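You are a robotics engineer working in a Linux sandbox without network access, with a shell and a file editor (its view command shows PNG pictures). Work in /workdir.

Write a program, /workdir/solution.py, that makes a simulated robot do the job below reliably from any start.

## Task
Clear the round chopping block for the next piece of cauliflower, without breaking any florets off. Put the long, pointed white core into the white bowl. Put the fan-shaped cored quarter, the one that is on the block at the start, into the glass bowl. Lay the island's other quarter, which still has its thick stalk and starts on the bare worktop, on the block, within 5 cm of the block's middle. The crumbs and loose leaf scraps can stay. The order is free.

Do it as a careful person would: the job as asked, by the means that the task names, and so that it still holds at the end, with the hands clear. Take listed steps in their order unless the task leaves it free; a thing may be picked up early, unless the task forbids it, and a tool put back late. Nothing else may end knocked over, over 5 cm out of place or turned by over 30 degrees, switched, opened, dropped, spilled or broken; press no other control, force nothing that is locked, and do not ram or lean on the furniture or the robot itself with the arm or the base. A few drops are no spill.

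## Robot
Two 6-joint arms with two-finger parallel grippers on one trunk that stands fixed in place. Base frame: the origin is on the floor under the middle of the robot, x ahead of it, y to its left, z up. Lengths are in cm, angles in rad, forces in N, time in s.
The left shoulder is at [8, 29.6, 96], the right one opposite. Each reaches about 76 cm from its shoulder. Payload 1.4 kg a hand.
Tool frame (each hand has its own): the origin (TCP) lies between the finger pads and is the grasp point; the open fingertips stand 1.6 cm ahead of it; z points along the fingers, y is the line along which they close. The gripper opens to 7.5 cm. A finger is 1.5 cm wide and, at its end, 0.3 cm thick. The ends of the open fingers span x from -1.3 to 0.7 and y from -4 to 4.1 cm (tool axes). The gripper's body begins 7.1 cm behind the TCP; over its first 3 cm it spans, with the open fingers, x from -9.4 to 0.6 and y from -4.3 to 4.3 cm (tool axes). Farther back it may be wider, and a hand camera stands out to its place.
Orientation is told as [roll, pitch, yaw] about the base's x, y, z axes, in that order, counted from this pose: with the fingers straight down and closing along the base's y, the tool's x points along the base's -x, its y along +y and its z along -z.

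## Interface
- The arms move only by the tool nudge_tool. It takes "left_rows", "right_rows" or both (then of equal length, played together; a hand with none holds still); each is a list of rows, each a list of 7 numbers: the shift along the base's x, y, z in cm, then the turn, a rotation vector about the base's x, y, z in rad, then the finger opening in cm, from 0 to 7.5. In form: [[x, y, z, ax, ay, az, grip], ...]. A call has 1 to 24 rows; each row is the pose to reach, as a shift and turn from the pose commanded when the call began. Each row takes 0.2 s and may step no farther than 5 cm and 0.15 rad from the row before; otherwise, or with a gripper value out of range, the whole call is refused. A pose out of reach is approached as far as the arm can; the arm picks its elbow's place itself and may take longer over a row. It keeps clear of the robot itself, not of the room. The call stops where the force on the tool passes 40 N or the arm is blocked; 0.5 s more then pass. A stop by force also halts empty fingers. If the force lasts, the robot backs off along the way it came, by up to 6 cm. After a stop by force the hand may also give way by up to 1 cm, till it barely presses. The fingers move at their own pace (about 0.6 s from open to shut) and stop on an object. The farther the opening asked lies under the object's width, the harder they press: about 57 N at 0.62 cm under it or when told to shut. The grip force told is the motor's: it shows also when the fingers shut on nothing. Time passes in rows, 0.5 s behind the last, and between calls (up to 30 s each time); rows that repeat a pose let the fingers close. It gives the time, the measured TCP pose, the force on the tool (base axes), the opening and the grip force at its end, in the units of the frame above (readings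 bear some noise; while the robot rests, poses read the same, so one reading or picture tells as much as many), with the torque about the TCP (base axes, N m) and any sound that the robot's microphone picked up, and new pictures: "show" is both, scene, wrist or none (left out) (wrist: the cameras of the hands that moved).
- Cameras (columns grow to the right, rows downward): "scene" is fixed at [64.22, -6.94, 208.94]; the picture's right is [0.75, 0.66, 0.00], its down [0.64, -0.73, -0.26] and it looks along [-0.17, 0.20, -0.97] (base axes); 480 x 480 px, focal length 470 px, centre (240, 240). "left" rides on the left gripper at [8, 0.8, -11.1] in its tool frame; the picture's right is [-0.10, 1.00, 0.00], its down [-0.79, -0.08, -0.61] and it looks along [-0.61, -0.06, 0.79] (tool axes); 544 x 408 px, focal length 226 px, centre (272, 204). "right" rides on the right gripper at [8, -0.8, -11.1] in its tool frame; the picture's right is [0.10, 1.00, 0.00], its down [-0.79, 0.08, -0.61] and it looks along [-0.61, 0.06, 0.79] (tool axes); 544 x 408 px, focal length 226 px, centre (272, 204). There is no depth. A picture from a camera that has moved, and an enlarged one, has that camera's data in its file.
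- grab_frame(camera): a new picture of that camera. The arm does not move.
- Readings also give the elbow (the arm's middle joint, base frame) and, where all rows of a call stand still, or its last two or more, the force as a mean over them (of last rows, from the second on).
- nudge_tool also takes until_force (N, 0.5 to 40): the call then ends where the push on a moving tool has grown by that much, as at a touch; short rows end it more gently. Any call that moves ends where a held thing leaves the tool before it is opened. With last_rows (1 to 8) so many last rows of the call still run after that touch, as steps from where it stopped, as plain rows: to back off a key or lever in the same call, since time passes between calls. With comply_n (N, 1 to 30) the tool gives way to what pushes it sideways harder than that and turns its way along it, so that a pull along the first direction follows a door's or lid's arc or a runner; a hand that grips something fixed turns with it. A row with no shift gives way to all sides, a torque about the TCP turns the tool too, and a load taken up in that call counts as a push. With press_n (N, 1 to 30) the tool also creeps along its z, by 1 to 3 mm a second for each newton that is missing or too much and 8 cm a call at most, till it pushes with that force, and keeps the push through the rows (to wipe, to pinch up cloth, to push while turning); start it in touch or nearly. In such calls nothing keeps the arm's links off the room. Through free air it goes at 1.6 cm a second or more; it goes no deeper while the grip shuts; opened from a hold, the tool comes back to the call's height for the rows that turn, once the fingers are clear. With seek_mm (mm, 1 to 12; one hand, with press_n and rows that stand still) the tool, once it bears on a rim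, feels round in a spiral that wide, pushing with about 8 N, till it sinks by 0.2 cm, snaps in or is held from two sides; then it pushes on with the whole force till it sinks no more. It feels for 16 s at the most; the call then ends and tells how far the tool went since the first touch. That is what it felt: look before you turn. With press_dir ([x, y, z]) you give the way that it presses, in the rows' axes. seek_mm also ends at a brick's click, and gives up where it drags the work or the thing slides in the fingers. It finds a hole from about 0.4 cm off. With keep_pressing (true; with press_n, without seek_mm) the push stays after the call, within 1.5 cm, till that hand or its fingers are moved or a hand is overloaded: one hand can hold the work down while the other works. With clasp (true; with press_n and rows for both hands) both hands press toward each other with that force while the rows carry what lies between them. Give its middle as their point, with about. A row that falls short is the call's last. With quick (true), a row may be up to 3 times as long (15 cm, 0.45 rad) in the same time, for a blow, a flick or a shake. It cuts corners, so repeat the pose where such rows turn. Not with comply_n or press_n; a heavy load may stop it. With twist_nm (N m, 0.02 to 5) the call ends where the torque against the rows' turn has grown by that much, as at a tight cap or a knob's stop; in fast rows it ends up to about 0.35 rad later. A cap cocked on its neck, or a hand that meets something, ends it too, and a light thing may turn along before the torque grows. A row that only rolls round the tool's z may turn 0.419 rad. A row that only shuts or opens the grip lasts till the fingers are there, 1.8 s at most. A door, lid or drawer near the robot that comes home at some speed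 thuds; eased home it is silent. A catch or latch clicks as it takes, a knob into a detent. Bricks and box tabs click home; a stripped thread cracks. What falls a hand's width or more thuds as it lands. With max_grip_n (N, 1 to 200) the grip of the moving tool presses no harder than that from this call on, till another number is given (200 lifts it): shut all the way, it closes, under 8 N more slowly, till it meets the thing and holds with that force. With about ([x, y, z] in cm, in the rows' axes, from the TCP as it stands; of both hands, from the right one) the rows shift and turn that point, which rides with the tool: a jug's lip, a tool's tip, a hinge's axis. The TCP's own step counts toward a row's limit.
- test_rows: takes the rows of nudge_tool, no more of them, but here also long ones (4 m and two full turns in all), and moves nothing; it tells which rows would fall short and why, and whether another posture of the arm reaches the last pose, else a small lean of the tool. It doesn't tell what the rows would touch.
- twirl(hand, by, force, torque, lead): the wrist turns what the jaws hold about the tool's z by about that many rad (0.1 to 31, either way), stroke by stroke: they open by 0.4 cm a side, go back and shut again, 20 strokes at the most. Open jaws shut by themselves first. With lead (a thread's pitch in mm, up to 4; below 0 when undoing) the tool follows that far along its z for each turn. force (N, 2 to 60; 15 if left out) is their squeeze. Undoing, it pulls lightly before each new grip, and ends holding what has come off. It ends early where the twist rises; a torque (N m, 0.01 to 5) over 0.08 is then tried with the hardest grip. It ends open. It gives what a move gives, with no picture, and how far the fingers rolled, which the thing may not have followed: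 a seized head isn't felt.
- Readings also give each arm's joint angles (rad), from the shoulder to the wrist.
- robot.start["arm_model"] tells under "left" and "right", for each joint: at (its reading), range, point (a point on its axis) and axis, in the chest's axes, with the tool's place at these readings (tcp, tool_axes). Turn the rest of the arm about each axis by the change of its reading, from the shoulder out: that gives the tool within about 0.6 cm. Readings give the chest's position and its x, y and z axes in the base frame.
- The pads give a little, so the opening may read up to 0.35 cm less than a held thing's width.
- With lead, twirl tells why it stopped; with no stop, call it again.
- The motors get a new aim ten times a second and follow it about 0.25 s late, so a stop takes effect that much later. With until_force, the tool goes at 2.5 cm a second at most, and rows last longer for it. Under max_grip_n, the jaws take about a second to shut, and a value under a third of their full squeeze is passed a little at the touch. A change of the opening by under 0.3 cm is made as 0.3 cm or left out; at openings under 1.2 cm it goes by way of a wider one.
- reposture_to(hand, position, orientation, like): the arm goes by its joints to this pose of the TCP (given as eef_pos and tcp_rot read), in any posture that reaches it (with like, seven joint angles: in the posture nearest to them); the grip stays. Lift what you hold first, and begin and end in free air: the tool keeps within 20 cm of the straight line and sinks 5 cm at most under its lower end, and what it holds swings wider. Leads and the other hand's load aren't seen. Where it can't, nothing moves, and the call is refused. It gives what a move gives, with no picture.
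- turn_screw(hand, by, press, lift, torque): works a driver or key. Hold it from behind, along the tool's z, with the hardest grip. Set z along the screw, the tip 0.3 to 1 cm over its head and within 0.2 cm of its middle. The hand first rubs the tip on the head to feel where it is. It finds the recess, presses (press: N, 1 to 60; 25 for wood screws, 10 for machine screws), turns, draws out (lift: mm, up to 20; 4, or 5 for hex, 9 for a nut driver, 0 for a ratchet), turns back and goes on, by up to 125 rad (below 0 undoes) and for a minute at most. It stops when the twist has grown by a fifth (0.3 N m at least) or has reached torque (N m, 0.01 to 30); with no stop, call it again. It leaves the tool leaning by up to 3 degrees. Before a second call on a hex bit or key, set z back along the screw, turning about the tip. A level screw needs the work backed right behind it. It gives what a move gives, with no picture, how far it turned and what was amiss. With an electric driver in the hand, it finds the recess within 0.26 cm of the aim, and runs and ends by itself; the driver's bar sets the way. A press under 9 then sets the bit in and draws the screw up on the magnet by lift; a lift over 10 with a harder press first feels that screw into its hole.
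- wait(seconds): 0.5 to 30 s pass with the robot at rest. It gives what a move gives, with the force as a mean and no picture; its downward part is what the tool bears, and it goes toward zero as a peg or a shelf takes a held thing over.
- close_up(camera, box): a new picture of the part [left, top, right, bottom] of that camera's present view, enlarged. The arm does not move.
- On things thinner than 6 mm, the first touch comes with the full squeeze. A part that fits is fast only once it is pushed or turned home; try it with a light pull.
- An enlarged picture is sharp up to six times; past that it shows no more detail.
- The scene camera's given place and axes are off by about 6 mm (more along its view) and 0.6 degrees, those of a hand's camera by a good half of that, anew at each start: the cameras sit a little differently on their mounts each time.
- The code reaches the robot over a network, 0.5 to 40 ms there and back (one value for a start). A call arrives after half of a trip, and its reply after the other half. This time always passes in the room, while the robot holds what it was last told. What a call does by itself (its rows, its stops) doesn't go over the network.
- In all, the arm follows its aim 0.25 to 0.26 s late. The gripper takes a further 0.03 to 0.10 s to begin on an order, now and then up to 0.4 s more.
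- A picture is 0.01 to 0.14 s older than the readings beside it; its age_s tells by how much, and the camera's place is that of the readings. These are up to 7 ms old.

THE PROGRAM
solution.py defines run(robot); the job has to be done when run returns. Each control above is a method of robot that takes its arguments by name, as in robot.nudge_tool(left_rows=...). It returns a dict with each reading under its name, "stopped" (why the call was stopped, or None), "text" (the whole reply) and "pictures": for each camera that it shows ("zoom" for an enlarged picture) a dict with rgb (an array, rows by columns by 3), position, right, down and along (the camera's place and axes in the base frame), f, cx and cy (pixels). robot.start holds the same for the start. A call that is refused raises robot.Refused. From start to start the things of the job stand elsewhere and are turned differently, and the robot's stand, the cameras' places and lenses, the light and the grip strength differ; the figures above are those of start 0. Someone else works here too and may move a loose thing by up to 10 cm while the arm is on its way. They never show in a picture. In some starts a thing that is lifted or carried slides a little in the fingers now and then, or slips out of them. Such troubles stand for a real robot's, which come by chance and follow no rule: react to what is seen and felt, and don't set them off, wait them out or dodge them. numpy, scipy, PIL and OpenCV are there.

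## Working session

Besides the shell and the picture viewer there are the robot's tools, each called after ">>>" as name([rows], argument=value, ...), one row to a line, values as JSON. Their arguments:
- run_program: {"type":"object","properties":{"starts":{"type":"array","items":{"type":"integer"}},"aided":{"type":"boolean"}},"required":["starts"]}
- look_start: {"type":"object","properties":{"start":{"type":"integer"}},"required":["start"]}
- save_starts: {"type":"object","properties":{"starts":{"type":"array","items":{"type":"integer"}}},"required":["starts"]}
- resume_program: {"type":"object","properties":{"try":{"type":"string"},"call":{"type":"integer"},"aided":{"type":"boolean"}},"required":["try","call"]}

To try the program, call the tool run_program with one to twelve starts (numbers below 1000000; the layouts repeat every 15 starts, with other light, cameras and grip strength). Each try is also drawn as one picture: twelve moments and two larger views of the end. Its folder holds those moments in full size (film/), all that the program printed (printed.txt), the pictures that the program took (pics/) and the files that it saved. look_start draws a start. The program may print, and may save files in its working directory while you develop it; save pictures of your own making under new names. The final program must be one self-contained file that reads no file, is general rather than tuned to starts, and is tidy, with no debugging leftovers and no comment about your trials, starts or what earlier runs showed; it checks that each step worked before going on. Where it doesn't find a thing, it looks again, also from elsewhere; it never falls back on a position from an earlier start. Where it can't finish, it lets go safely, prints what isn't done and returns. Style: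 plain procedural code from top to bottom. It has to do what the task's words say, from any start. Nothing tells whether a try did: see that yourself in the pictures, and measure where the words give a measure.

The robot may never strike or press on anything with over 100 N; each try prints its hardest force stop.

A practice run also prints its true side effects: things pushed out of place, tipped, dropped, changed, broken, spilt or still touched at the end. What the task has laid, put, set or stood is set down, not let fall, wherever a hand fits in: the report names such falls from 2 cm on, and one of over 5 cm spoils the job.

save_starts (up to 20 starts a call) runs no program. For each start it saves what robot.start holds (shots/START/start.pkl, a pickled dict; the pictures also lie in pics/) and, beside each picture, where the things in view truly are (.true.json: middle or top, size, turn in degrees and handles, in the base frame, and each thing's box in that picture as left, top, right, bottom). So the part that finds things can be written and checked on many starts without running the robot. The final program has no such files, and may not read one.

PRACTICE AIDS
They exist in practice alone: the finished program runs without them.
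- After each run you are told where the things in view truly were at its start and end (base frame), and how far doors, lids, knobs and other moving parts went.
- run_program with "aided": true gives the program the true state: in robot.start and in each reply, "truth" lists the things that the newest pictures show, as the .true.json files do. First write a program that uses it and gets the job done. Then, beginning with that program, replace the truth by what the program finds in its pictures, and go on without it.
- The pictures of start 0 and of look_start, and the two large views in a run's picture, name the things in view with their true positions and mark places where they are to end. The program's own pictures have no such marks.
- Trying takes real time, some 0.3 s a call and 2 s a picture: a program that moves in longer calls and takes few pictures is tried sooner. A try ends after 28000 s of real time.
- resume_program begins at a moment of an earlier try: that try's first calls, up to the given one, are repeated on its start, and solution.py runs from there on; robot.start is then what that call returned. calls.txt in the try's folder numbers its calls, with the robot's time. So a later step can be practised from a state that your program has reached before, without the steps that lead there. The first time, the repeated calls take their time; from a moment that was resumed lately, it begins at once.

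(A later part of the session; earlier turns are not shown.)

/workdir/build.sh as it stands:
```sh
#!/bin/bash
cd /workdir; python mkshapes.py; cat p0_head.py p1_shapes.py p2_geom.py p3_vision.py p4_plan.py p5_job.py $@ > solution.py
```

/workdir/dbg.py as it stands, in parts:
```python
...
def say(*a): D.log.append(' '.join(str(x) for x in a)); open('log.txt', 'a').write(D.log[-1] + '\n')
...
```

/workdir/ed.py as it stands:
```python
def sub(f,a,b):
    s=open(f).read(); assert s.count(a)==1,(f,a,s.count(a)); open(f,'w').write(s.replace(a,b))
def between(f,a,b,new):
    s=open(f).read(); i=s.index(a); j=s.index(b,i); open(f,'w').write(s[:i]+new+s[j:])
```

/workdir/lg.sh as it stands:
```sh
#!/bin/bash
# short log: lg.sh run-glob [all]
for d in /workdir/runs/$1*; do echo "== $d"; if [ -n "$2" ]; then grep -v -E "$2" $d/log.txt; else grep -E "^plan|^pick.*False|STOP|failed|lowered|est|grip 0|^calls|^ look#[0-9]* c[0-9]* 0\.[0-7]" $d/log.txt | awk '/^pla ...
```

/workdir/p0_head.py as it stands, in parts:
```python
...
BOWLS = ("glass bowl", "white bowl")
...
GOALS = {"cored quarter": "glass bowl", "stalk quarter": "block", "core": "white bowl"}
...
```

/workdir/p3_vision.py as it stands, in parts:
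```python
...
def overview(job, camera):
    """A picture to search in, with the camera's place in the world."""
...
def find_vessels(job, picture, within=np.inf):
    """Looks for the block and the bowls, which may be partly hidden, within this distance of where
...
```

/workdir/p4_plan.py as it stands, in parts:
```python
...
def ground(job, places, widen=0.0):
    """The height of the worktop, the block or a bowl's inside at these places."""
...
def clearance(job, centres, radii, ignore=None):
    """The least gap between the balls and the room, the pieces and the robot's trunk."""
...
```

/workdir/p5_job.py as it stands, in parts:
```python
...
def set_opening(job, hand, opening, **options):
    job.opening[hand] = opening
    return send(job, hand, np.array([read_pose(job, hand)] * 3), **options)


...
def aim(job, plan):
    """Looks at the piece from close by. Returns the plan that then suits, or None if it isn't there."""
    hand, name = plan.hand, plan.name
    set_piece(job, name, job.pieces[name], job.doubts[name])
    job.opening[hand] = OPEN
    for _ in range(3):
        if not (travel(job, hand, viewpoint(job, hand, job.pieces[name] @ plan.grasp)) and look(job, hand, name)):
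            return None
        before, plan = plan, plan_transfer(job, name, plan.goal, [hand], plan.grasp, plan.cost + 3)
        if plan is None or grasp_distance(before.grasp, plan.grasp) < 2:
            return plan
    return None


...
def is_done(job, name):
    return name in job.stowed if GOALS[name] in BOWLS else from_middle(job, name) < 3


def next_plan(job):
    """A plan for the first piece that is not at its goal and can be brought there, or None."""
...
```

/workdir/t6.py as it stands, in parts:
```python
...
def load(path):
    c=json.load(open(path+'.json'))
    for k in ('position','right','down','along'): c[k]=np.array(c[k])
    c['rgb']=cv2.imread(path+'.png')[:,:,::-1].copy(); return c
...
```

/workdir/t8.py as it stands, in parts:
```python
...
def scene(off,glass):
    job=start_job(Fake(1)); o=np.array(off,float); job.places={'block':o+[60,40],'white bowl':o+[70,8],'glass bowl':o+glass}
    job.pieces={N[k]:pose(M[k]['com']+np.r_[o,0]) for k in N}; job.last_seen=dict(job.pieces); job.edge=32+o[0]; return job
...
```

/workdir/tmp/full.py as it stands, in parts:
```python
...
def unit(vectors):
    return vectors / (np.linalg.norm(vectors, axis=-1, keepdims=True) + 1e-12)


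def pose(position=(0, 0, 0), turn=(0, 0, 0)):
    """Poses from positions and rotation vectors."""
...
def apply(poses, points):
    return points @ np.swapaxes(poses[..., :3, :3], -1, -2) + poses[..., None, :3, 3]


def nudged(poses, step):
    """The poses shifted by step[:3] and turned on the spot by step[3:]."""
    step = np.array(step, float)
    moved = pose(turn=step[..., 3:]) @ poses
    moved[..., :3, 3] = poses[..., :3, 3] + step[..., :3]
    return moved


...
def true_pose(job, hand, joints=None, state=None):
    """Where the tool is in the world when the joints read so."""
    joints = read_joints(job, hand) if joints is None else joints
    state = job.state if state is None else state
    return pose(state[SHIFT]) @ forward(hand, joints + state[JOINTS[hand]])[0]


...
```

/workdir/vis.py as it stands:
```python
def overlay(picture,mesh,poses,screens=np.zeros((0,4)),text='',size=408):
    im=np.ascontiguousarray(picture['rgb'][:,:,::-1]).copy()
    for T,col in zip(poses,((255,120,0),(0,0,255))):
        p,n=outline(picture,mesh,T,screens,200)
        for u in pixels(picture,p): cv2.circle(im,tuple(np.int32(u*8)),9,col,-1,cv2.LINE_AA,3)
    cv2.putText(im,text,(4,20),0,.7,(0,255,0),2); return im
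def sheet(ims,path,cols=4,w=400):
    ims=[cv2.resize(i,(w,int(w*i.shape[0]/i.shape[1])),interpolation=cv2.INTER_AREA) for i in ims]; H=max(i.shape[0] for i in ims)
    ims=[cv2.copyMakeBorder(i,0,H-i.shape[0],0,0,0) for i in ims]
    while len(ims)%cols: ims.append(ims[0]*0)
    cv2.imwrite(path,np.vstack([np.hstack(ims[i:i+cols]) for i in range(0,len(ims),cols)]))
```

>>> run_program(starts=[168,183,186,179,175,165,170,169])

```text
start 168: the program ran to its end; ended at 209 s after 139 calls; force stops 0; side effects: none; picture: runs/034_start168/film.png
truly, at the start (base frame, cm): cauliflower core middle [56.2, 44.8, 102.0], turned 90.0 degrees; white bowl middle [70.0, 8.0, 95.9], turned 90.0 degrees; cored cauliflower quarter middle [55.4, 26.8, 105.4], turned 90.0 degrees; glass bowl middle [45.2, 1.5, 96.1], turned -86.0 degrees; cauliflower quarter middle [40.0, 18.9, 98.4], turned -90.0 degrees; chopping block top [60.0, 40.0, 99.2], turned 90.0 degrees; small leaf scrap middle [49.2, 37.6, 99.5], turned 90.0 degrees; cauliflower floret middle [39.6, 24.4, 95.1], turned -90.0 degrees; green leaf scrap middle [48.8, 32.9, 99.7], turned 90.0 degrees; cauliflower floret middle [37.3, 21.0, 94.0], turned -90.0 degrees; cauliflower floret middle [42.3, 21.4, 93.9], turned -90.0 degrees; cauliflower floret middle [37.2, 17.4, 94.4], turned -90.0 degrees; cauliflower floret middle [52.5, 28.6, 104.6], turned 90.0 degrees; cauliflower floret middle [37.8, 16.0, 96.5], turned -90.0 degrees; cauliflower floret middle [42.8, 17.6, 94.2], turned -90.0 degrees; cauliflower floret middle [53.5, 27.0, 102.0], turned 90.0 degrees
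truly, at the end (base frame, cm): cauliflower core middle [69.5, 6.3, 94.7], turned 32.0 degrees; white bowl middle [70.0, 8.0, 95.9], turned 90.0 degrees; cored cauliflower quarter middle [44.2, 2.0, 98.2], turned 67.0 degrees; glass bowl middle [45.2, 1.5, 96.1], turned -86.0 degrees; cauliflower quarter middle [59.5, 40.3, 106.3], turned -60.0 degrees; chopping block top [60.0, 40.0, 99.2], turned 90.0 degrees; small leaf scrap middle [49.2, 37.6, 99.5], turned 90.0 degrees; green leaf scrap middle [48.8, 32.9, 99.7], turned 90.0 degrees; cauliflower floret middle [56.5, 44.7, 102.7], turned -60.0 degrees; cauliflower floret middle [56.3, 40.7, 101.7], turned -60.0 degrees; cauliflower crumb middle [56.2, 51.4, 99.3], turned 90.0 degrees; cauliflower floret middle [58.0, 37.5, 102.3], turned -60.0 degrees; cauliflower floret middle [59.1, 36.6, 104.4], turned -60.0 degrees; pale leaf rib middle [56.8, 34.3, 99.8], turned 90.0 degrees; cauliflower crumb middle [58.4, 37.1, 99.4], turned 90.0 degrees; cauliflower floret middle [60.4, 43.5, 101.7], turned -60.0 degrees
truly, parts that move: west island top drawer slides from 0 (shut) to 420 (open) mm: 0 at the start, 0 to 0 on the way, 0 at the end

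start 183: the program ran to its end; ended at 204 s after 129 calls; force stops 0; side effects: none; picture: runs/034_start183/film.png
truly, at the start (base frame, cm): cauliflower core middle [56.2, 44.8, 102.0], turned 90.0 degrees; white bowl middle [70.0, 8.0, 95.9], turned 90.0 degrees; cored cauliflower quarter middle [55.4, 26.8, 105.4], turned 90.0 degrees; glass bowl middle [45.2, 1.5, 96.1], turned -86.0 degrees; cauliflower quarter middle [40.0, 18.9, 98.4], turned -90.0 degrees; chopping block top [60.0, 40.0, 99.2], turned 90.0 degrees; small leaf scrap middle [49.2, 37.6, 99.5], turned 90.0 degrees; cauliflower floret middle [39.6, 24.4, 95.1], turned -90.0 degrees; green leaf scrap middle [48.8, 32.9, 99.7], turned 90.0 degrees; cauliflower floret middle [37.3, 21.0, 94.0], turned -90.0 degrees; cauliflower floret middle [42.3, 21.4, 93.9], turned -90.0 degrees; cauliflower floret middle [37.2, 17.4, 94.4], turned -90.0 degrees; cauliflower floret middle [52.5, 28.6, 104.6], turned 90.0 degrees; cauliflower floret middle [37.8, 16.0, 96.5], turned -90.0 degrees; cauliflower floret middle [42.8, 17.6, 94.2], turned -90.0 degrees; cauliflower floret middle [53.5, 27.0, 102.0], turned 90.0 degrees
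truly, at the end (base frame, cm): cauliflower core middle [67.7, 8.2, 93.3], turned 84.0 degrees; white bowl middle [70.0, 8.0, 95.9], turned 90.0 degrees; cored cauliflower quarter middle [43.5, 2.2, 98.4], turned 64.0 degrees; glass bowl middle [45.2, 1.5, 96.1], turned -86.0 degrees; cauliflower quarter middle [59.6, 40.9, 106.2], turned -97.0 degrees; chopping block top [60.0, 40.0, 99.2], turned 90.0 degrees; small leaf scrap middle [49.2, 37.6, 99.5], turned 90.0 degrees; green leaf scrap middle [48.8, 32.9, 99.7], turned 90.0 degrees; cauliflower floret middle [57.0, 38.3, 104.3], turned -97.0 degrees; cauliflower floret middle [56.7, 39.8, 102.2], turned -97.0 degrees; cauliflower floret middle [57.2, 43.3, 101.7], turned -97.0 degrees; cauliflower crumb middle [56.2, 51.4, 99.3], turned 90.0 degrees; cauliflower floret middle [59.9, 46.3, 102.9], turned -97.0 degrees; pale leaf rib middle [56.8, 34.3, 99.8], turned 90.0 degrees; cauliflower crumb middle [58.4, 37.1, 99.4], turned 90.0 degrees; cauliflower floret middle [61.9, 38.0, 104.2], turned -97.0 degrees
truly, parts that move: west island top drawer slides from 0 (shut) to 420 (open) mm: 0 at the start, 0 to 0 on the way, 0 at the end

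start 186: the program ran to its end; ended at 250 s after 145 calls; force stops 0; side effects: none; picture: runs/034_start186/film.png
truly, at the start (base frame, cm): cauliflower core middle [61.2, 29.8, 102.0], turned 90.0 degrees; white bowl middle [75.0, -7.0, 95.9], turned 90.0 degrees; cored cauliflower quarter middle [60.4, 11.8, 105.4], turned 90.0 degrees; glass bowl middle [51.6, -14.5, 96.1], turned 7.0 degrees; cauliflower quarter middle [45.0, 3.9, 98.4], turned -90.0 degrees; chopping block top [65.0, 25.0, 99.2], turned 90.0 degrees; cauliflower floret middle [44.6, 9.4, 95.1], turned -90.0 degrees; small leaf scrap middle [54.2, 22.6, 99.5], turned 90.0 degrees; cauliflower floret middle [42.3, 6.0, 94.0], turned -90.0 degrees; green leaf scrap middle [53.8, 17.9, 99.7], turned 90.0 degrees; cauliflower floret middle [47.3, 6.4, 93.9], turned -90.0 degrees; cauliflower floret middle [42.2, 2.4, 94.4], turned -90.0 degrees; cauliflower floret middle [47.8, 2.6, 94.2], turned -90.0 degrees; cauliflower floret middle [42.8, 1.0, 96.5], turned -90.0 degrees; cauliflower floret middle [47.6, 1.4, 96.4], turned -90.0 degrees; cauliflower leaf middle [47.7, 0.2, 96.7], turned -90.0 degrees
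truly, at the end (base frame, cm): cauliflower core middle [74.0, -6.8, 92.9], turned 77.0 degrees; white bowl middle [75.0, -7.0, 95.9], turned 91.0 degrees; cored cauliflower quarter middle [49.9, -15.1, 98.4], turned 109.0 degrees; glass bowl middle [51.6, -14.5, 96.1], turned 7.0 degrees; cauliflower quarter middle [65.2, 25.3, 106.3], turned -70.0 degrees; chopping block top [65.0, 25.0, 99.2], turned 90.0 degrees; small leaf scrap middle [54.2, 22.6, 99.5], turned 90.0 degrees; cauliflower crumb middle [61.2, 36.4, 99.3], turned 90.0 degrees; cauliflower floret middle [46.5, -14.4, 97.8], turned 109.0 degrees; cauliflower floret middle [50.4, -18.8, 95.8], turned 109.0 degrees; cauliflower floret middle [47.8, -15.8, 95.3], turned 109.0 degrees; green leaf scrap middle [53.8, 17.9, 99.7], turned 90.0 degrees; cauliflower floret middle [54.0, -19.1, 97.6], turned 109.0 degrees; cauliflower floret middle [63.0, 30.0, 102.6], turned -70.0 degrees
truly, parts that move: west island top drawer slides from 0 (shut) to 420 (open) mm: 0 at the start, 0 to 0 on the way, 0 at the end

start 179: the program ran to its end; ended at 301 s after 185 calls; force stops 0; side effects: none; picture: runs/034_start179/film.png
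truly, at the start (base frame, cm): cauliflower core middle [56.2, 14.8, 102.0], turned 90.0 degrees; white bowl middle [70.0, -22.0, 95.9], turned 90.0 degrees; cored cauliflower quarter middle [55.4, -3.2, 105.4], turned 90.0 degrees; glass bowl middle [45.0, -33.2, 96.1], turned 158.0 degrees; cauliflower quarter middle [40.0, -11.1, 98.4], turned -90.0 degrees; chopping block top [60.0, 10.0, 99.2], turned 90.0 degrees; cauliflower floret middle [37.8, -14.0, 96.5], turned -90.0 degrees; cauliflower leaf middle [42.7, -14.8, 96.7], turned -90.0 degrees; cauliflower floret middle [37.2, -12.6, 94.4], turned -90.0 degrees; cauliflower floret middle [42.6, -13.6, 96.4], turned -90.0 degrees; cauliflower floret middle [42.8, -12.4, 94.2], turned -90.0 degrees; cauliflower floret middle [37.3, -9.0, 94.0], turned -90.0 degrees; east island top drawer middle [55.2, 35.0, 76.2], slid to 0.0 (shut 0.0, open 42.0); cauliflower floret middle [42.3, -8.6, 93.9], turned -90.0 degrees; sheet pan middle [66.4, 42.8, 92.6], turned 72.0 degrees
truly, at the end (base frame, cm): cauliflower core middle [70.3, -23.4, 95.9], turned 169.0 degrees; white bowl middle [69.8, -22.0, 95.9], turned 90.0 degrees; cored cauliflower quarter middle [43.5, -32.4, 98.2], turned 56.0 degrees; glass bowl middle [45.0, -33.2, 96.1], turned 158.0 degrees; cauliflower quarter middle [61.2, 9.6, 106.2], turned -75.0 degrees; chopping block top [60.0, 10.0, 99.2], turned 90.0 degrees; cauliflower floret middle [42.8, -38.1, 98.3], turned 56.0 degrees; cauliflower floret middle [40.9, -35.4, 96.0], turned 56.0 degrees; cauliflower floret middle [45.2, -37.2, 95.8], turned 56.0 degrees; cauliflower floret middle [42.0, -29.4, 97.2], turned 56.0 degrees; cauliflower floret middle [41.6, -31.6, 94.9], turned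 56.0 degrees; cauliflower floret middle [47.1, -33.7, 94.7], turned 56.0 degrees; cauliflower floret middle [46.7, -31.0, 95.5], turned 56.0 degrees; cauliflower crumb middle [56.2, 21.4, 99.3], turned 90.0 degrees
truly, parts that move: east island top drawer slides from 0 (shut) to 420 (open) mm: 0 at the start, 0 to 0 on the way, 0 at the end

start 175: the program ran to its end; ended at 203 s after 132 calls; force stops 0; side effects: none; picture: runs/034_start175/film.png
truly, at the start (base frame, cm): cauliflower core middle [56.2, 44.8, 102.0], turned 90.0 degrees; white bowl middle [70.0, 8.0, 95.9], turned 90.0 degrees; cored cauliflower quarter middle [55.4, 26.8, 105.4], turned 90.0 degrees; glass bowl middle [44.2, -1.8, 96.1], turned 57.0 degrees; cauliflower quarter middle [40.0, 18.9, 98.4], turned -90.0 degrees; chopping block top [60.0, 40.0, 99.2], turned 90.0 degrees; small leaf scrap middle [49.2, 37.6, 99.5], turned 90.0 degrees; cauliflower floret middle [39.6, 24.4, 95.1], turned -90.0 degrees; green leaf scrap middle [48.8, 32.9, 99.7], turned 90.0 degrees; cauliflower floret middle [37.3, 21.0, 94.0], turned -90.0 degrees; cauliflower floret middle [42.3, 21.4, 93.9], turned -90.0 degrees; cauliflower floret middle [37.2, 17.4, 94.4], turned -90.0 degrees; cauliflower floret middle [52.5, 28.6, 104.6], turned 90.0 degrees; cauliflower floret middle [37.8, 16.0, 96.5], turned -90.0 degrees; cauliflower floret middle [42.8, 17.6, 94.2], turned -90.0 degrees; cauliflower floret middle [53.5, 27.0, 102.0], turned 90.0 degrees
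truly, at the end (base frame, cm): cauliflower core middle [69.7, 7.5, 95.7], turned 108.0 degrees; white bowl middle [70.0, 8.0, 95.9], turned 90.0 degrees; cored cauliflower quarter middle [43.2, -1.1, 98.2], turned 54.0 degrees; glass bowl middle [44.2, -1.8, 96.1], turned 57.0 degrees; cauliflower quarter middle [59.7, 40.5, 106.3], turned -62.0 degrees; chopping block top [60.0, 40.0, 99.2], turned 90.0 degrees; small leaf scrap middle [49.2, 37.6, 99.5], turned 90.0 degrees; green leaf scrap middle [48.8, 32.9, 99.7], turned 90.0 degrees; cauliflower floret middle [56.9, 44.9, 102.6], turned -62.0 degrees; cauliflower floret middle [56.6, 40.8, 101.6], turned -62.0 degrees; cauliflower crumb middle [56.2, 51.4, 99.3], turned 90.0 degrees; cauliflower floret middle [58.2, 37.6, 102.4], turned -62.0 degrees; cauliflower floret middle [59.2, 36.8, 104.6], turned -62.0 degrees; pale leaf rib middle [56.8, 34.3, 99.8], turned 90.0 degrees; cauliflower crumb middle [58.4, 37.1, 99.4], turned 90.0 degrees; cauliflower floret middle [60.8, 43.5, 101.6], turned -62.0 degrees
truly, parts that move: west island top drawer slides from 0 (shut) to 420 (open) mm: 0 at the start, 0 to 0 on the way, 0 at the end

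start 165: the program ran to its end; ended at 223 s after 143 calls; force stops 0; side effects: none; picture: runs/034_start165/film.png
truly, at the start (base frame, cm): cauliflower core middle [61.2, 49.8, 102.0], turned 90.0 degrees; white bowl middle [75.0, 13.0, 95.9], turned 90.0 degrees; cored cauliflower quarter middle [60.4, 31.8, 105.4], turned 90.0 degrees; glass bowl middle [49.2, -2.5, 96.1], turned 74.0 degrees; cauliflower quarter middle [45.0, 23.9, 98.4], turned -90.0 degrees; chopping block top [65.0, 45.0, 99.2], turned 90.0 degrees; cauliflower floret middle [42.3, 26.0, 94.0], turned -90.0 degrees; cauliflower floret middle [42.2, 22.4, 94.4], turned -90.0 degrees; cauliflower floret middle [42.8, 21.0, 96.5], turned -90.0 degrees; cauliflower floret middle [44.6, 29.4, 95.1], turned -90.0 degrees; cauliflower floret middle [47.3, 26.4, 93.9], turned -90.0 degrees; cauliflower floret middle [47.8, 22.6, 94.2], turned -90.0 degrees; cauliflower floret middle [47.6, 21.4, 96.4], turned -90.0 degrees; cauliflower leaf middle [47.7, 20.2, 96.7], turned -90.0 degrees; green leaf scrap middle [53.8, 37.9, 99.7], turned 90.0 degrees; small leaf scrap middle [54.2, 42.6, 99.5], turned 90.0 degrees
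truly, at the end (base frame, cm): cauliflower core middle [73.1, 13.9, 93.3], turned -20.0 degrees; white bowl middle [75.0, 13.0, 95.9], turned 90.0 degrees; cored cauliflower quarter middle [48.3, -1.6, 98.2], turned 48.0 degrees; glass bowl middle [49.2, -2.5, 96.1], turned 74.0 degrees; cauliflower quarter middle [65.1, 45.6, 106.2], turned -122.0 degrees; chopping block top [65.0, 45.0, 99.2], turned 90.0 degrees; small leaf scrap middle [54.2, 42.6, 99.5], turned 90.0 degrees; green leaf scrap middle [53.8, 37.9, 99.7], turned 90.0 degrees; cauliflower floret middle [61.7, 44.4, 104.1], turned -122.0 degrees; cauliflower floret middle [62.1, 45.9, 102.1], turned -122.0 degrees; cauliflower crumb middle [61.2, 56.4, 99.3], turned 90.0 degrees; pale leaf rib middle [61.8, 39.3, 99.8], turned 90.0 degrees; cauliflower leaf middle [65.5, 41.0, 104.5], turned -122.0 degrees; cauliflower floret middle [64.1, 48.9, 101.7], turned -122.0 degrees; cauliflower floret middle [66.0, 42.1, 104.2], turned -122.0 degrees
truly, parts that move: west island top drawer slides from 0 (shut) to 420 (open) mm: 0 at the start, 0 to 0 on the way, 0 at the end

start 170: the program ran to its end; ended at 291 s after 180 calls; force stops 0; side effects: none; picture: runs/034_start170/film.png
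truly, at the start (base frame, cm): cauliflower core middle [56.2, 4.8, 102.0], turned 90.0 degrees; white bowl middle [70.0, -32.0, 95.9], turned 90.0 degrees; cored cauliflower quarter middle [55.4, -13.2, 105.4], turned 90.0 degrees; glass bowl middle [45.5, -51.4, 96.1], turned -13.0 degrees; cauliflower quarter middle [40.0, -21.1, 98.4], turned -90.0 degrees; chopping block top [60.0, 0.0, 99.2], turned 90.0 degrees; cauliflower floret middle [37.8, -24.0, 96.5], turned -90.0 degrees; cauliflower leaf middle [42.7, -24.8, 96.7], turned -90.0 degrees; cauliflower floret middle [37.2, -22.6, 94.4], turned -90.0 degrees; cauliflower floret middle [42.6, -23.6, 96.4], turned -90.0 degrees; cauliflower floret middle [42.8, -22.4, 94.2], turned -90.0 degrees; cauliflower floret middle [37.3, -19.0, 94.0], turned -90.0 degrees; cauliflower floret middle [42.3, -18.6, 93.9], turned -90.0 degrees; cauliflower floret middle [39.6, -15.6, 95.1], turned -90.0 degrees; east island top drawer middle [55.2, 25.0, 76.2], slid to 0.0 (shut 0.0, open 42.0); small leaf scrap middle [49.2, -2.4, 99.5], turned 90.0 degrees
truly, at the end (base frame, cm): cauliflower core middle [69.9, -33.1, 95.9], turned 122.0 degrees; white bowl middle [70.0, -32.0, 95.9], turned 90.0 degrees; cored cauliflower quarter middle [43.9, -50.5, 98.5], turned 64.0 degrees; glass bowl middle [45.5, -51.4, 96.1], turned -13.0 degrees; cauliflower quarter middle [60.5, 0.2, 106.2], turned -107.0 degrees; chopping block top [60.0, 0.0, 99.2], turned 90.0 degrees; cauliflower floret middle [42.0, -47.5, 98.1], turned 64.0 degrees; cauliflower floret middle [41.9, -49.2, 95.4], turned 64.0 degrees; cauliflower floret middle [41.6, -53.2, 95.6], turned 64.0 degrees; cauliflower floret middle [43.9, -56.1, 97.3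], turned 64.0 degrees; cauliflower floret middle [46.8, -48.1, 96.1], turned 64.0 degrees; cauliflower floret middle [46.1, -54.4, 95.1], turned 64.0 degrees; cauliflower floret middle [47.5, -50.5, 94.8], turned 64.0 degrees
truly, parts that move: east island top drawer slides from 0 (shut) to 420 (open) mm: 0 at the start, 0 to 0 on the way, 0 at the end; west island top drawer slides from 0 (shut) to 420 (open) mm: 0 at the start, 0 to 0 on the way, 0 at the end

start 169: the program ran to its end; ended at 220 s after 144 calls; force stops 0; side effects: none; picture: runs/034_start169/film.png
truly, at the start (base frame, cm): cauliflower core middle [56.2, 44.8, 102.0], turned 90.0 degrees; white bowl middle [70.0, 8.0, 95.9], turned 90.0 degrees; cored cauliflower quarter middle [55.4, 26.8, 105.4], turned 90.0 degrees; glass bowl middle [42.6, -3.2, 96.1], turned -48.0 degrees; cauliflower quarter middle [40.0, 18.9, 98.4], turned -90.0 degrees; chopping block top [60.0, 40.0, 99.2], turned 90.0 degrees; small leaf scrap middle [49.2, 37.6, 99.5], turned 90.0 degrees; cauliflower floret middle [39.6, 24.4, 95.1], turned -90.0 degrees; green leaf scrap middle [48.8, 32.9, 99.7], turned 90.0 degrees; cauliflower floret middle [37.3, 21.0, 94.0], turned -90.0 degrees; cauliflower floret middle [42.3, 21.4, 93.9], turned -90.0 degrees; cauliflower floret middle [37.2, 17.4, 94.4], turned -90.0 degrees; cauliflower floret middle [52.5, 28.6, 104.6], turned 90.0 degrees; cauliflower floret middle [37.8, 16.0, 96.5], turned -90.0 degrees; cauliflower floret middle [42.8, 17.6, 94.2], turned -90.0 degrees; cauliflower floret middle [53.5, 27.0, 102.0], turned 90.0 degrees
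truly, at the end (base frame, cm): cauliflower core middle [68.0, 9.2, 93.5], turned -31.0 degrees; white bowl middle [69.9, 8.0, 95.9], turned 89.0 degrees; cored cauliflower quarter middle [42.8, -1.0, 98.8], turned 25.0 degrees; glass bowl middle [42.6, -3.2, 96.1], turned -48.0 degrees; cauliflower quarter middle [59.6, 40.8, 106.3], turned -87.0 degrees; chopping block top [60.0, 40.0, 99.2], turned 90.0 degrees; small leaf scrap middle [49.2, 37.6, 99.5], turned 90.0 degrees; green leaf scrap middle [48.8, 32.9, 99.7], turned 90.0 degrees; cauliflower floret middle [56.9, 42.6, 101.7], turned -87.0 degrees; cauliflower floret middle [57.0, 39.0, 102.3], turned -87.0 degrees; cauliflower floret middle [57.6, 37.7, 104.4], turned -87.0 degrees; cauliflower crumb middle [56.2, 51.4, 99.3], turned 90.0 degrees; cauliflower floret middle [59.0, 46.0, 102.8], turned -87.0 degrees; pale leaf rib middle [56.8, 34.3, 99.8], turned 90.0 degrees; cauliflower crumb middle [58.4, 37.1, 99.4], turned 90.0 degrees; cauliflower crumb middle [60.0, 40.8, 99.3], turned 89.0 degrees
truly, parts that move: west island top drawer slides from 0 (shut) to 420 (open) mm: 0 at the start, 0 to 0 on the way, 0 at the end
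```

```bash
cd /workdir && ls -d runs/034*; cat runs/034*/printed.txt; ./lg.sh 034 | grep -v "^ est" | cut -c1-130
```

```text
runs/034_start165
runs/034_start168
runs/034_start169
runs/034_start170
runs/034_start175
runs/034_start179
runs/034_start183
runs/034_start186
== /workdir/runs/034_start165
plan cored quarter left 1.7/2.5 g[-27 -25 11] z[ 0.85 0.26 -0.46] y[0.39 0.27 0.88] rel z 98.0 tilt 36
 grip 0 c23 w6.97 F28.2 dz 0.0
 lowered c41 off [ 0.5 -0.1 -0.7] com [49.7 -1.7 97.4] F [-4.5, 3.4, -1.6]
plan core left 3.0/2.3 g[-11 -15 10] z[ 0.47 0.25 -0.85] y[ 0.88 -0.08 0.46] rel z 99.7 tilt 94
 grip 0 c73 w3.21 F26.0 dz 0.0
 lowered c94 off [ 0.2 0.1 -1.8] com [74.8 14.1 97.9] F [-8.3, 2.0, -2.2]
plan stalk quarter left 0.7/1.6 g[ 3 -27 19] z[ 0.72 0.27 -0.64] y[0.39 0.6 0.7 ] rel z 102.6 tilt 2
 grip 0 c117 w6.72 F25.7 dz 0.0
 lowered c135 off [ 0.2 0.2 -0.2] com [ 64.9 47.2 102.5] F [-7.2, -2.5, -5.1]
calls 143
== /workdir/runs/034_start168
plan cored quarter left 1.8/2.5 g[-27 -25 11] z[ 0.89 0.13 -0.43] y[0.38 0.27 0.88] rel z 98.0 tilt 36
 grip 0 c22 w7.03 F25.8 dz 0.0
 lowered c41 off [-0.1 -0.3 -0.8] com [45.1 0.2 97.3] F [-1.3, 0.7, 2.5]
plan core left 1.3/2.1 g[ -9 -16 8] z[ 0.34 0.29 -0.89] y[ 0.94 -0.01 0.35] rel z 99.2 tilt 73
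 grip 0 c72 w3.12 F23.5 dz 0.0
 lowered c89 off [ 0.3 0. -0.8] com [69.5 7.5 98.4] F [-6.3, 1.9, -2.4]
plan stalk quarter left 1.5/1.8 g[ 2 -33 25] z[ 0.93 -0.22 -0.31] y[0.38 0.63 0.68] rel z 102.7 tilt 1
 grip 0 c113 w6.5 F26.6 dz 0.0
 lowered c130 off [0.2 0.1 0.4] com [ 59.6 39.4 103. ] F [-2.2, 0.5, -0.3]
calls 139
== /workdir/runs/034_start169
plan cored quarter left 1.8/2.3 g[-46 4 17] z[ 0.84 -0. -0.55] y[-0.55 -0.03 -0.84] rel z 97.9 tilt 32
 grip 0 c26 w6.58 F25.3 dz 0.0
 lowered c43 off [-0.2 0.2 -0.1] com [41.6 -2.7 97.8] F [-2.6, 2.7, -0.9]
plan core left 1.8/2.1 g[ -9 -15 8] z[ 0.37 0.26 -0.89] y[ 0.93 -0.1 0.35] rel z 99.3 tilt 89
 grip 0 c77 w3.25 F22.6 dz 0.0
 lowered c95 off [ 0.1 -0. -1.1] com [68.6 7.8 98.2] F [4.3, -1.8, -0.6]
plan stalk quarter left 1.1/1.7 g[ 2 -32 25] z[ 0.92 -0.18 -0.35] y[0.38 0.62 0.68] rel z 102.6 tilt 2
 grip 0 c119 w6.79 F25.3 dz 0.0
 look#29 c126 0.79/3 step [-0.1 0.1 -0.1] 1d miss [ 0.77 -0.07 -0.08] [-0. 2. 0.] w6.79 lag [0.2 0.8 0.4] 
 lowered c136 off [0.3 0. 0.2] com [ 58.9 40.3 102.8] F [-4.0, -0.6, -2.1]
calls 144
== /workdir/runs/034_start170
plan cored quarter right 1.9/2.5 g[-27 -25 11] z[ 0.88 0.2 -0.44] y[0.39 0.25 0.89] rel z 98.0 tilt 36
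 grip 0 c20 w7.11 F25.2 dz 0.0
 lowered c37 off [ 0.2 -1.3 -1.2] com [ 47.1 -51.5 96.9] F [-0.3, -2.7, -2.3]
plan core left 0.8/1.1 g[-8 -6 7] z[ 0.25 -0.68 -0.68] y[ 0.94 -0. 0.35] rel z 101.4 tilt 7
 grip 0 c68 w3.32 F24.2 dz 0.0
 lowered c81 off [ 0.5 -0.2 -1.1] com [ 48.7 6.2 100.3] F [-2.3, 0.3, -1.0]
plan core right 1.7/2.0 g[-10 -14 9] z[ 0.36 0.31 -0.88] y[0.82 0.34 0.46] rel z 98.8 tilt 56
 grip 0 c114 w3.16 F24.5 dz 0.0
 lowered c132 off [-0. 0. -0.2] com [ 70.1 -31. 98.6] F [0.1, 0.3, -1.3]
plan stalk quarter right 0.6/1.5 g[ 2 -25 18] z[ 0.64 0.36 -0.68] y[0.38 0.62 0.69] rel z 102.6 tilt 2
 grip 0 c156 w6.53 F24.4 dz 0.0
 lowered c172 off [0.3 0.3 0.6] com [ 60.8 1.4 103.3] F [2.3, 1.0, -1.4]
calls 180
== /workdir/runs/034_start175
plan cored quarter left 3.3/2.5 g[-27 -25 11] z[ 0.83 0.32 -0.46] y[0.38 0.26 0.89] rel z 98.0 tilt 35
 look#5 c8 0.75/3 step [ 1.1 1. -1.5] 4d miss [ 0.08 -0.28 -9.35] [ 3. -2. -4.] w7.5 lag [-0.1 0.1 -0.2] 
plan cored quarter left 1.8/2.6 g[-27 -25 11] z[ 0.9 0.14 -0.42] y[0.38 0.25 0.89] rel z 98.0 tilt 36
 grip 0 c26 w6.97 F24.5 dz 0.0
 lowered c43 off [ 0.1 -0.4 -0.5] com [44.4 -2.4 97.5] F [-0.8, -0.6, -0.5]
plan core left 1.1/2.0 g[ -8 -14 8] z[ 0.35 0.15 -0.93] y[ 0.94 -0. 0.35] rel z 99.0 tilt 63
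 grip 0 c69 w3.3 F24.6 dz 0.0
 lowered c85 off [-0.1 0.1 0.3] com [69.3 8.1 99.4] F [-9.5, 4.7, -3.9]
plan stalk quarter left 1.1/1.7 g[ 2 -32 25] z[ 0.92 -0.17 -0.35] y[0.38 0.62 0.69] rel z 102.6 tilt 3
 grip 0 c109 w6.33 F25.0 dz 0.0
 lowered c124 off [0.5 0. 0.5] com [ 60. 40.1 103. ] F [-1.4, -0.8, 0.7]
calls 132
== /workdir/runs/034_start179
plan cored quarter right 2.1/2.4 g[-13 -37 14] z[ 0.69 0.57 -0.45] y[0.18 0.46 0.87] rel z 97.6 tilt 36
 grip 0 c30 w6.67 F28.8 dz 0.0
 look#12 c37 0.78/3 step [ 0. -0. 0.2] 1d miss [-0.03 -0.08 -0.06] [1. 1. 1.] w6.67 lag [ 0. -0.3 -2.7] 
 lowered c47 off [ 0.3 -0.1 -0.7] com [ 47.3 -30.9 96.9] F [-4.6, -1.6, 1.4]
plan core left 0.5/1.1 g[-8 -7 8] z[ 0.29 -0.56 -0.77] y[0.94 0. 0.35] rel z 101.4 tilt 7
 grip 0 c76 w3.22 F26.2 dz 0.0
 lowered c89 off [ 0.1 0. -0.3] com [ 49.9 1.5 101.1] F [-5.8, 5.5, -3.9]
plan core right 1.7/2.0 g[-10 -11 9] z[ 0.37 0.31 -0.88] y[0.47 0.75 0.46] rel z 98.8 tilt 54
 grip 0 c117 w2.97 F24.8 dz 0.0
 lowered c133 off [ 0.4 0.1 -0.6] com [ 71.9 -19.9 98.1] F [-5.5, -0.8, -2.6]
plan stalk quarter right 0.9/1.6 g[ 3 -30 22] z[ 0.89 -0. -0.46] y[0.37 0.62 0.69] rel z 102.7 tilt 5
 grip 0 c158 w6.81 F28.7 dz 0.0
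 lowered c176 off [0.2 0.3 0.5] com [ 61.7 12.8 103.3] F [-3.9, -2.1, -4.8]
calls 185
== /workdir/runs/034_start183
plan cored quarter left 1.8/2.5 g[-27 -25 11] z[ 0.88 0.19 -0.43] y[0.38 0.27 0.89] rel z 98.0 tilt 35
 grip 0 c21 w6.99 F26.6 dz 0.0
 lowered c39 off [-0.1 -0.4 -0.2] com [46.4 -0.5 97.8] F [-2.9, 1.3, -2.9]
plan core left 1.4/2.1 g[ -9 -16 8] z[ 0.34 0.29 -0.89] y[ 0.94 -0.02 0.35] rel z 99.3 tilt 75
 grip 0 c66 w3.12 F23.9 dz 0.0
 lowered c84 off [-0. 0.1 -0.8] com [70.4 6.5 98.6] F [-11.7, 3.2, -4.4]
plan stalk quarter left 2.0/1.8 g[ 2 -33 25] z[ 0.93 -0.22 -0.31] y[0.37 0.63 0.68] rel z 102.7 tilt 2
 grip 0 c105 w6.4 F26.3 dz 0.0
 lowered c121 off [0.2 0. 0.2] com [ 60.8 38.2 102.9] F [-2.8, -1.1, -2.1]
calls 129
== /workdir/runs/034_start186
plan cored quarter right 2.2/2.6 g[-27 -25 11] z[ 0.9 0.11 -0.42] y[0.38 0.26 0.89] rel z 98.0 tilt 36
 grip 0 c23 w6.84 F26.9 dz 0.0
 look#11 c31 0.77/3 step [ 0. -0. -0.] 1d miss [ 0.11 -0. 0.07] [-0. 0. 0.] w6.84 lag [-0. 0.3 -1.5] 
 lowered c41 off [ 0.5 -0.3 -0.9] com [ 52.5 -14.1 97.2] F [-0.1, -1.3, 0.0]
plan core left 5.2/5.0 g[-10 -12 9] z[ 0.46 -0.05 -0.89] y[ 0.88 -0.09 0.46] rel z 100.3 tilt 81
 grip 0 c76 w3.32 F23.8 dz 0.0
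 lowered c95 off [ 0.2 -0.2 -1.7] com [71. -5.2 98.7] F [-9.5, 4.5, -2.0]
plan stalk quarter left 1.1/1.7 g[ 2 -32 24] z[ 0.91 -0.12 -0.4 ] y[0.38 0.62 0.69] rel z 102.6 tilt 3
 grip 0 c121 w6.47 F26.4 dz 0.0
 lowered c136 off [0.5 0. 0. ] com [ 65.6 25. 102.6] F [1.2, -0.8, -1.6]
calls 145
```

```bash
cd /workdir && python - <<'E'
from ed import *
sub('p5_job.py','''    """Looks at the piece from close by. Returns the plan that then suits, or None if it isn't there."""''','''    """Looks at the piece from close by, and again at the vessels, which may have been moved meanwhile.
    Returns the plan that then suits, or None if the piece isn't there."""''')
sub('p5_job.py','''            return None
        before, plan = plan, plan_transfer''','''            return None
        find_vessels(job, overview(job, "scene"), 12)
        before, plan = plan, plan_transfer''')
E
./build.sh; cat > t55.py <<'E'
from t8 import *
import pickle
from multiprocessing import Pool
L=pickle.load(open('tmp/layouts.pkl','rb'))
def work(seed):
    rng=np.random.default_rng(seed); k=rng.integers(15); off,glass=L[k]
    what=['stalk quarter','cored quarter','core','glass bowl','white bowl','stalk quarter'][seed%6]
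    for _ in range(500):
        job=scene(off,glass-off); d=rng.uniform(3,10)*unit(rng.normal(size=2)); yaw=rng.uniform(-.3,.3)
        if what in GOALS:
            P=nudged(job.pieces[what],np.r_[d,0,0,0,yaw]); pts=apply(P,job.meshes[what][0]); floor=ground(job,job.pieces[what][:2,3])
            if (ground(job,pts[:,:2])!=floor).any() or pts[:,0].min()<job.edge+.5: continue
            if clearance(job,pts[pts[:,2]>floor+1.5],0,what)<.7: continue
            job.pieces[what]=job.last_seen[what]=P
        else:
            p=job.places[what]+d; o=[b for b in BOWLS if b!=what][0]
            if np.linalg.norm(p-job.places[o])<21.5 or np.linalg.norm(p-job.places['block'])<31 or p[0]<job.edge+9: continue
            if np.linalg.norm(apply(job.pieces['stalk quarter'],job.meshes['stalk quarter'][0])[:,:2]-p,axis=1).min()<10.8: continue
            job.places[what]=p
        break
    x,y=np.mgrid[20:100:.5,-60:80:.5]; X=np.dstack([x,y]).reshape(-1,2); rel=X-off
    o=f'{seed} L{k} {what[:7]} {d.round(0)}: '
    for _ in range(6):
        m=(np.linalg.norm(X-job.places['block'],axis=1)>20)|(np.linalg.norm(rel-[49,35],axis=1)<3.5)|(np.linalg.norm((rel-[57,34.3])/[3.5,1],axis=1)<1)|((rel[:,0]>58)&(rel[:,1]>33))
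        for n,P in job.pieces.items(): m|=cKDTree(apply(P,job.meshes[n][0])[:,:2]).query(X)[0]<1
        job.clutter=cKDTree(X[m])
        p=next_plan(job)
        if p is None: break
        o+=f"{p.name[:5]}>{(p.goal or 'push')[:5]} {p.hand[0]} {p.cost:.1f}{'/%.1f'%p.release_cost if p.cost>6 and p.goal else ''}, "
        P=p.release@np.linalg.inv(p.grasp) if p.goal else nudged(job.pieces[p.name],np.r_[1.5*p.way,0,0,p.turn])
        job.pieces[p.name]=job.last_seen[p.name]=P
        if p.goal in BOWLS: job.stowed.add(p.name)
    return o+('' if all(is_done(job,n) for n in GOALS) else ' NOT DONE')
if __name__=='__main__':
    with Pool(2) as p:
        for r in p.imap(work,range(int(sys.argv[1]),int(sys.argv[2]))): print(r,flush=True)
E
time OMP_NUM_THREADS=1 timeout 560 python t55.py 0 48 > tmp/t55.txt; wc -l tmp/t55.txt; grep -E "NOT|push|relay|/" tmp/t55.txt
```

```text
48 tmp/t55.txt
0 L12 stalk q [ 3. -8.]: cored>glass l 3.2, core>white l 2.9, stalk>push l 4.6, stalk>push l 3.8, stalk>push l 3.8, stalk>push l 3.8,  NOT DONE
5 L10 stalk q [-1. -5.]: cored>glass l 3.2, core>white l 2.9, stalk>push l 3.9, stalk>block l 2.9, 
6 L6 stalk q [ 3. -2.]: cored>glass r 3.5, core>white l 8.2/6.8, stalk>push l 4.5, stalk>block l 2.8, 
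7 L14 cored q [5. 4.]: cored>glass r 3.4, core>relay l 2.2, core>white r 3.1, stalk>block r 2.4, 
9 L6 glass b [-5.  2.]: cored>glass l 3.4, core>white l 7.8/5.7, stalk>push l 4.1, stalk>block l 4.5, 
18 L13 stalk q [ 4. -7.]: cored>glass l 3.2, core>white l 2.9, stalk>push l 4.4, stalk>block l 2.6, 
23 L0 stalk q [-0. -7.]: cored>glass l 3.3, core>white l 4.1, stalk>push l 3.8, stalk>push l 3.7, stalk>block l 4.4, 
29 L14 stalk q [-2. -4.]: cored>glass r 3.3, core>relay l 2.2, core>white r 3.1, stalk>push r 3.9, stalk>block r 2.5, 
30 L1 stalk q [ 4. -6.]: cored>glass l 3.2, core>white l 2.9, stalk>push l 3.9, stalk>block l 3.0, 
34 L0 white b [9. 2.]: cored>glass l 3.3, core>white l 9.0/6.6, stalk>block l 2.1, 
39 L14 glass b [ 1. -7.]: cored>glass r 3.3, core>relay l 2.2, core>white r 3.1, stalk>block r 2.4, 
real	6m2.431s
user	11m42.230s
sys	0m9.713s
```

```bash
cd /workdir; cat > expD.py <<'E'


# EXPERIMENT
EX = SimpleNamespace(done=set(), mode=None, rng=None, slip=None)
def once(*key):
    if key in EX.done: return False
    EX.done.add(key); return True
def shift(lo, hi): return EX.rng.uniform(lo, hi) * unit(EX.rng.normal(size=2))
_start_job = start_job
def start_job(robot):
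    g = [t for t in robot.start['truth'] if t['name'] == 'glass bowl'][0]['centre'][:2]
    L = pickle.load(open('/workdir/tmp/layouts.pkl', 'rb')); k = min(L, key=lambda k: np.linalg.norm(L[k][1] - g))
    EX.mode = 'move' if k in (1, 2, 5, 0) else 'slip'; EX.rng = np.random.default_rng(int(1000 * robot.start['left_eef_pos'][0])); say('MODE', k, EX.mode)
    return _start_job(robot)
_aim = aim
def aim(job, plan):
    if EX.mode == 'move' and once('aim', plan.name):
        d = shift(2, 9); say('EVENT belief', plan.name, d.round(1)); job.pieces[plan.name] = job.last_seen[plan.name] = pose(np.r_[d, 0]) @ job.pieces[plan.name]
    elif EX.mode == 'move' and once('reach', plan.name):
        p = _aim(job, plan); d = shift(2, 5)
        if p: say('EVENT late belief', plan.name, d.round(1)); job.pieces[plan.name] = pose(np.r_[d, 0]) @ job.pieces[plan.name]
        return p
    return _aim(job, plan)
_place = place
def place(job, plan):
    if EX.mode == 'move' and plan.goal in BOWLS and once('bowl', plan.goal):
        d = shift(3, 10); say('EVENT belief', plan.goal, d.round(1)); job.places[plan.goal] = job.places[plan.goal] + d
    if EX.mode == 'slip' and once('slip', plan.name): EX.slip = EX.rng.uniform(0, 1)
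    return _place(job, plan)
_send = send
def send(job, hand, tools, **k):
    if EX.slip is not None and np.linalg.norm((tools[-1] - tools[0])[:2, 3]) > 12:
        n = max(1, int(EX.slip * len(tools))); EX.slip = None; _send(job, hand, tools[:n])
        say('EVENT slip', true_pose(job, hand)[:3, 3].round(1), n, len(tools)); set_opening(job, hand, 7.5); set_opening(job, hand, 0); job.reading['stopped'] = 'left'
        return False
    return _send(job, hand, tools, **k)
E
./build.sh dbg.py expD.py
```

```text
(no output)
```

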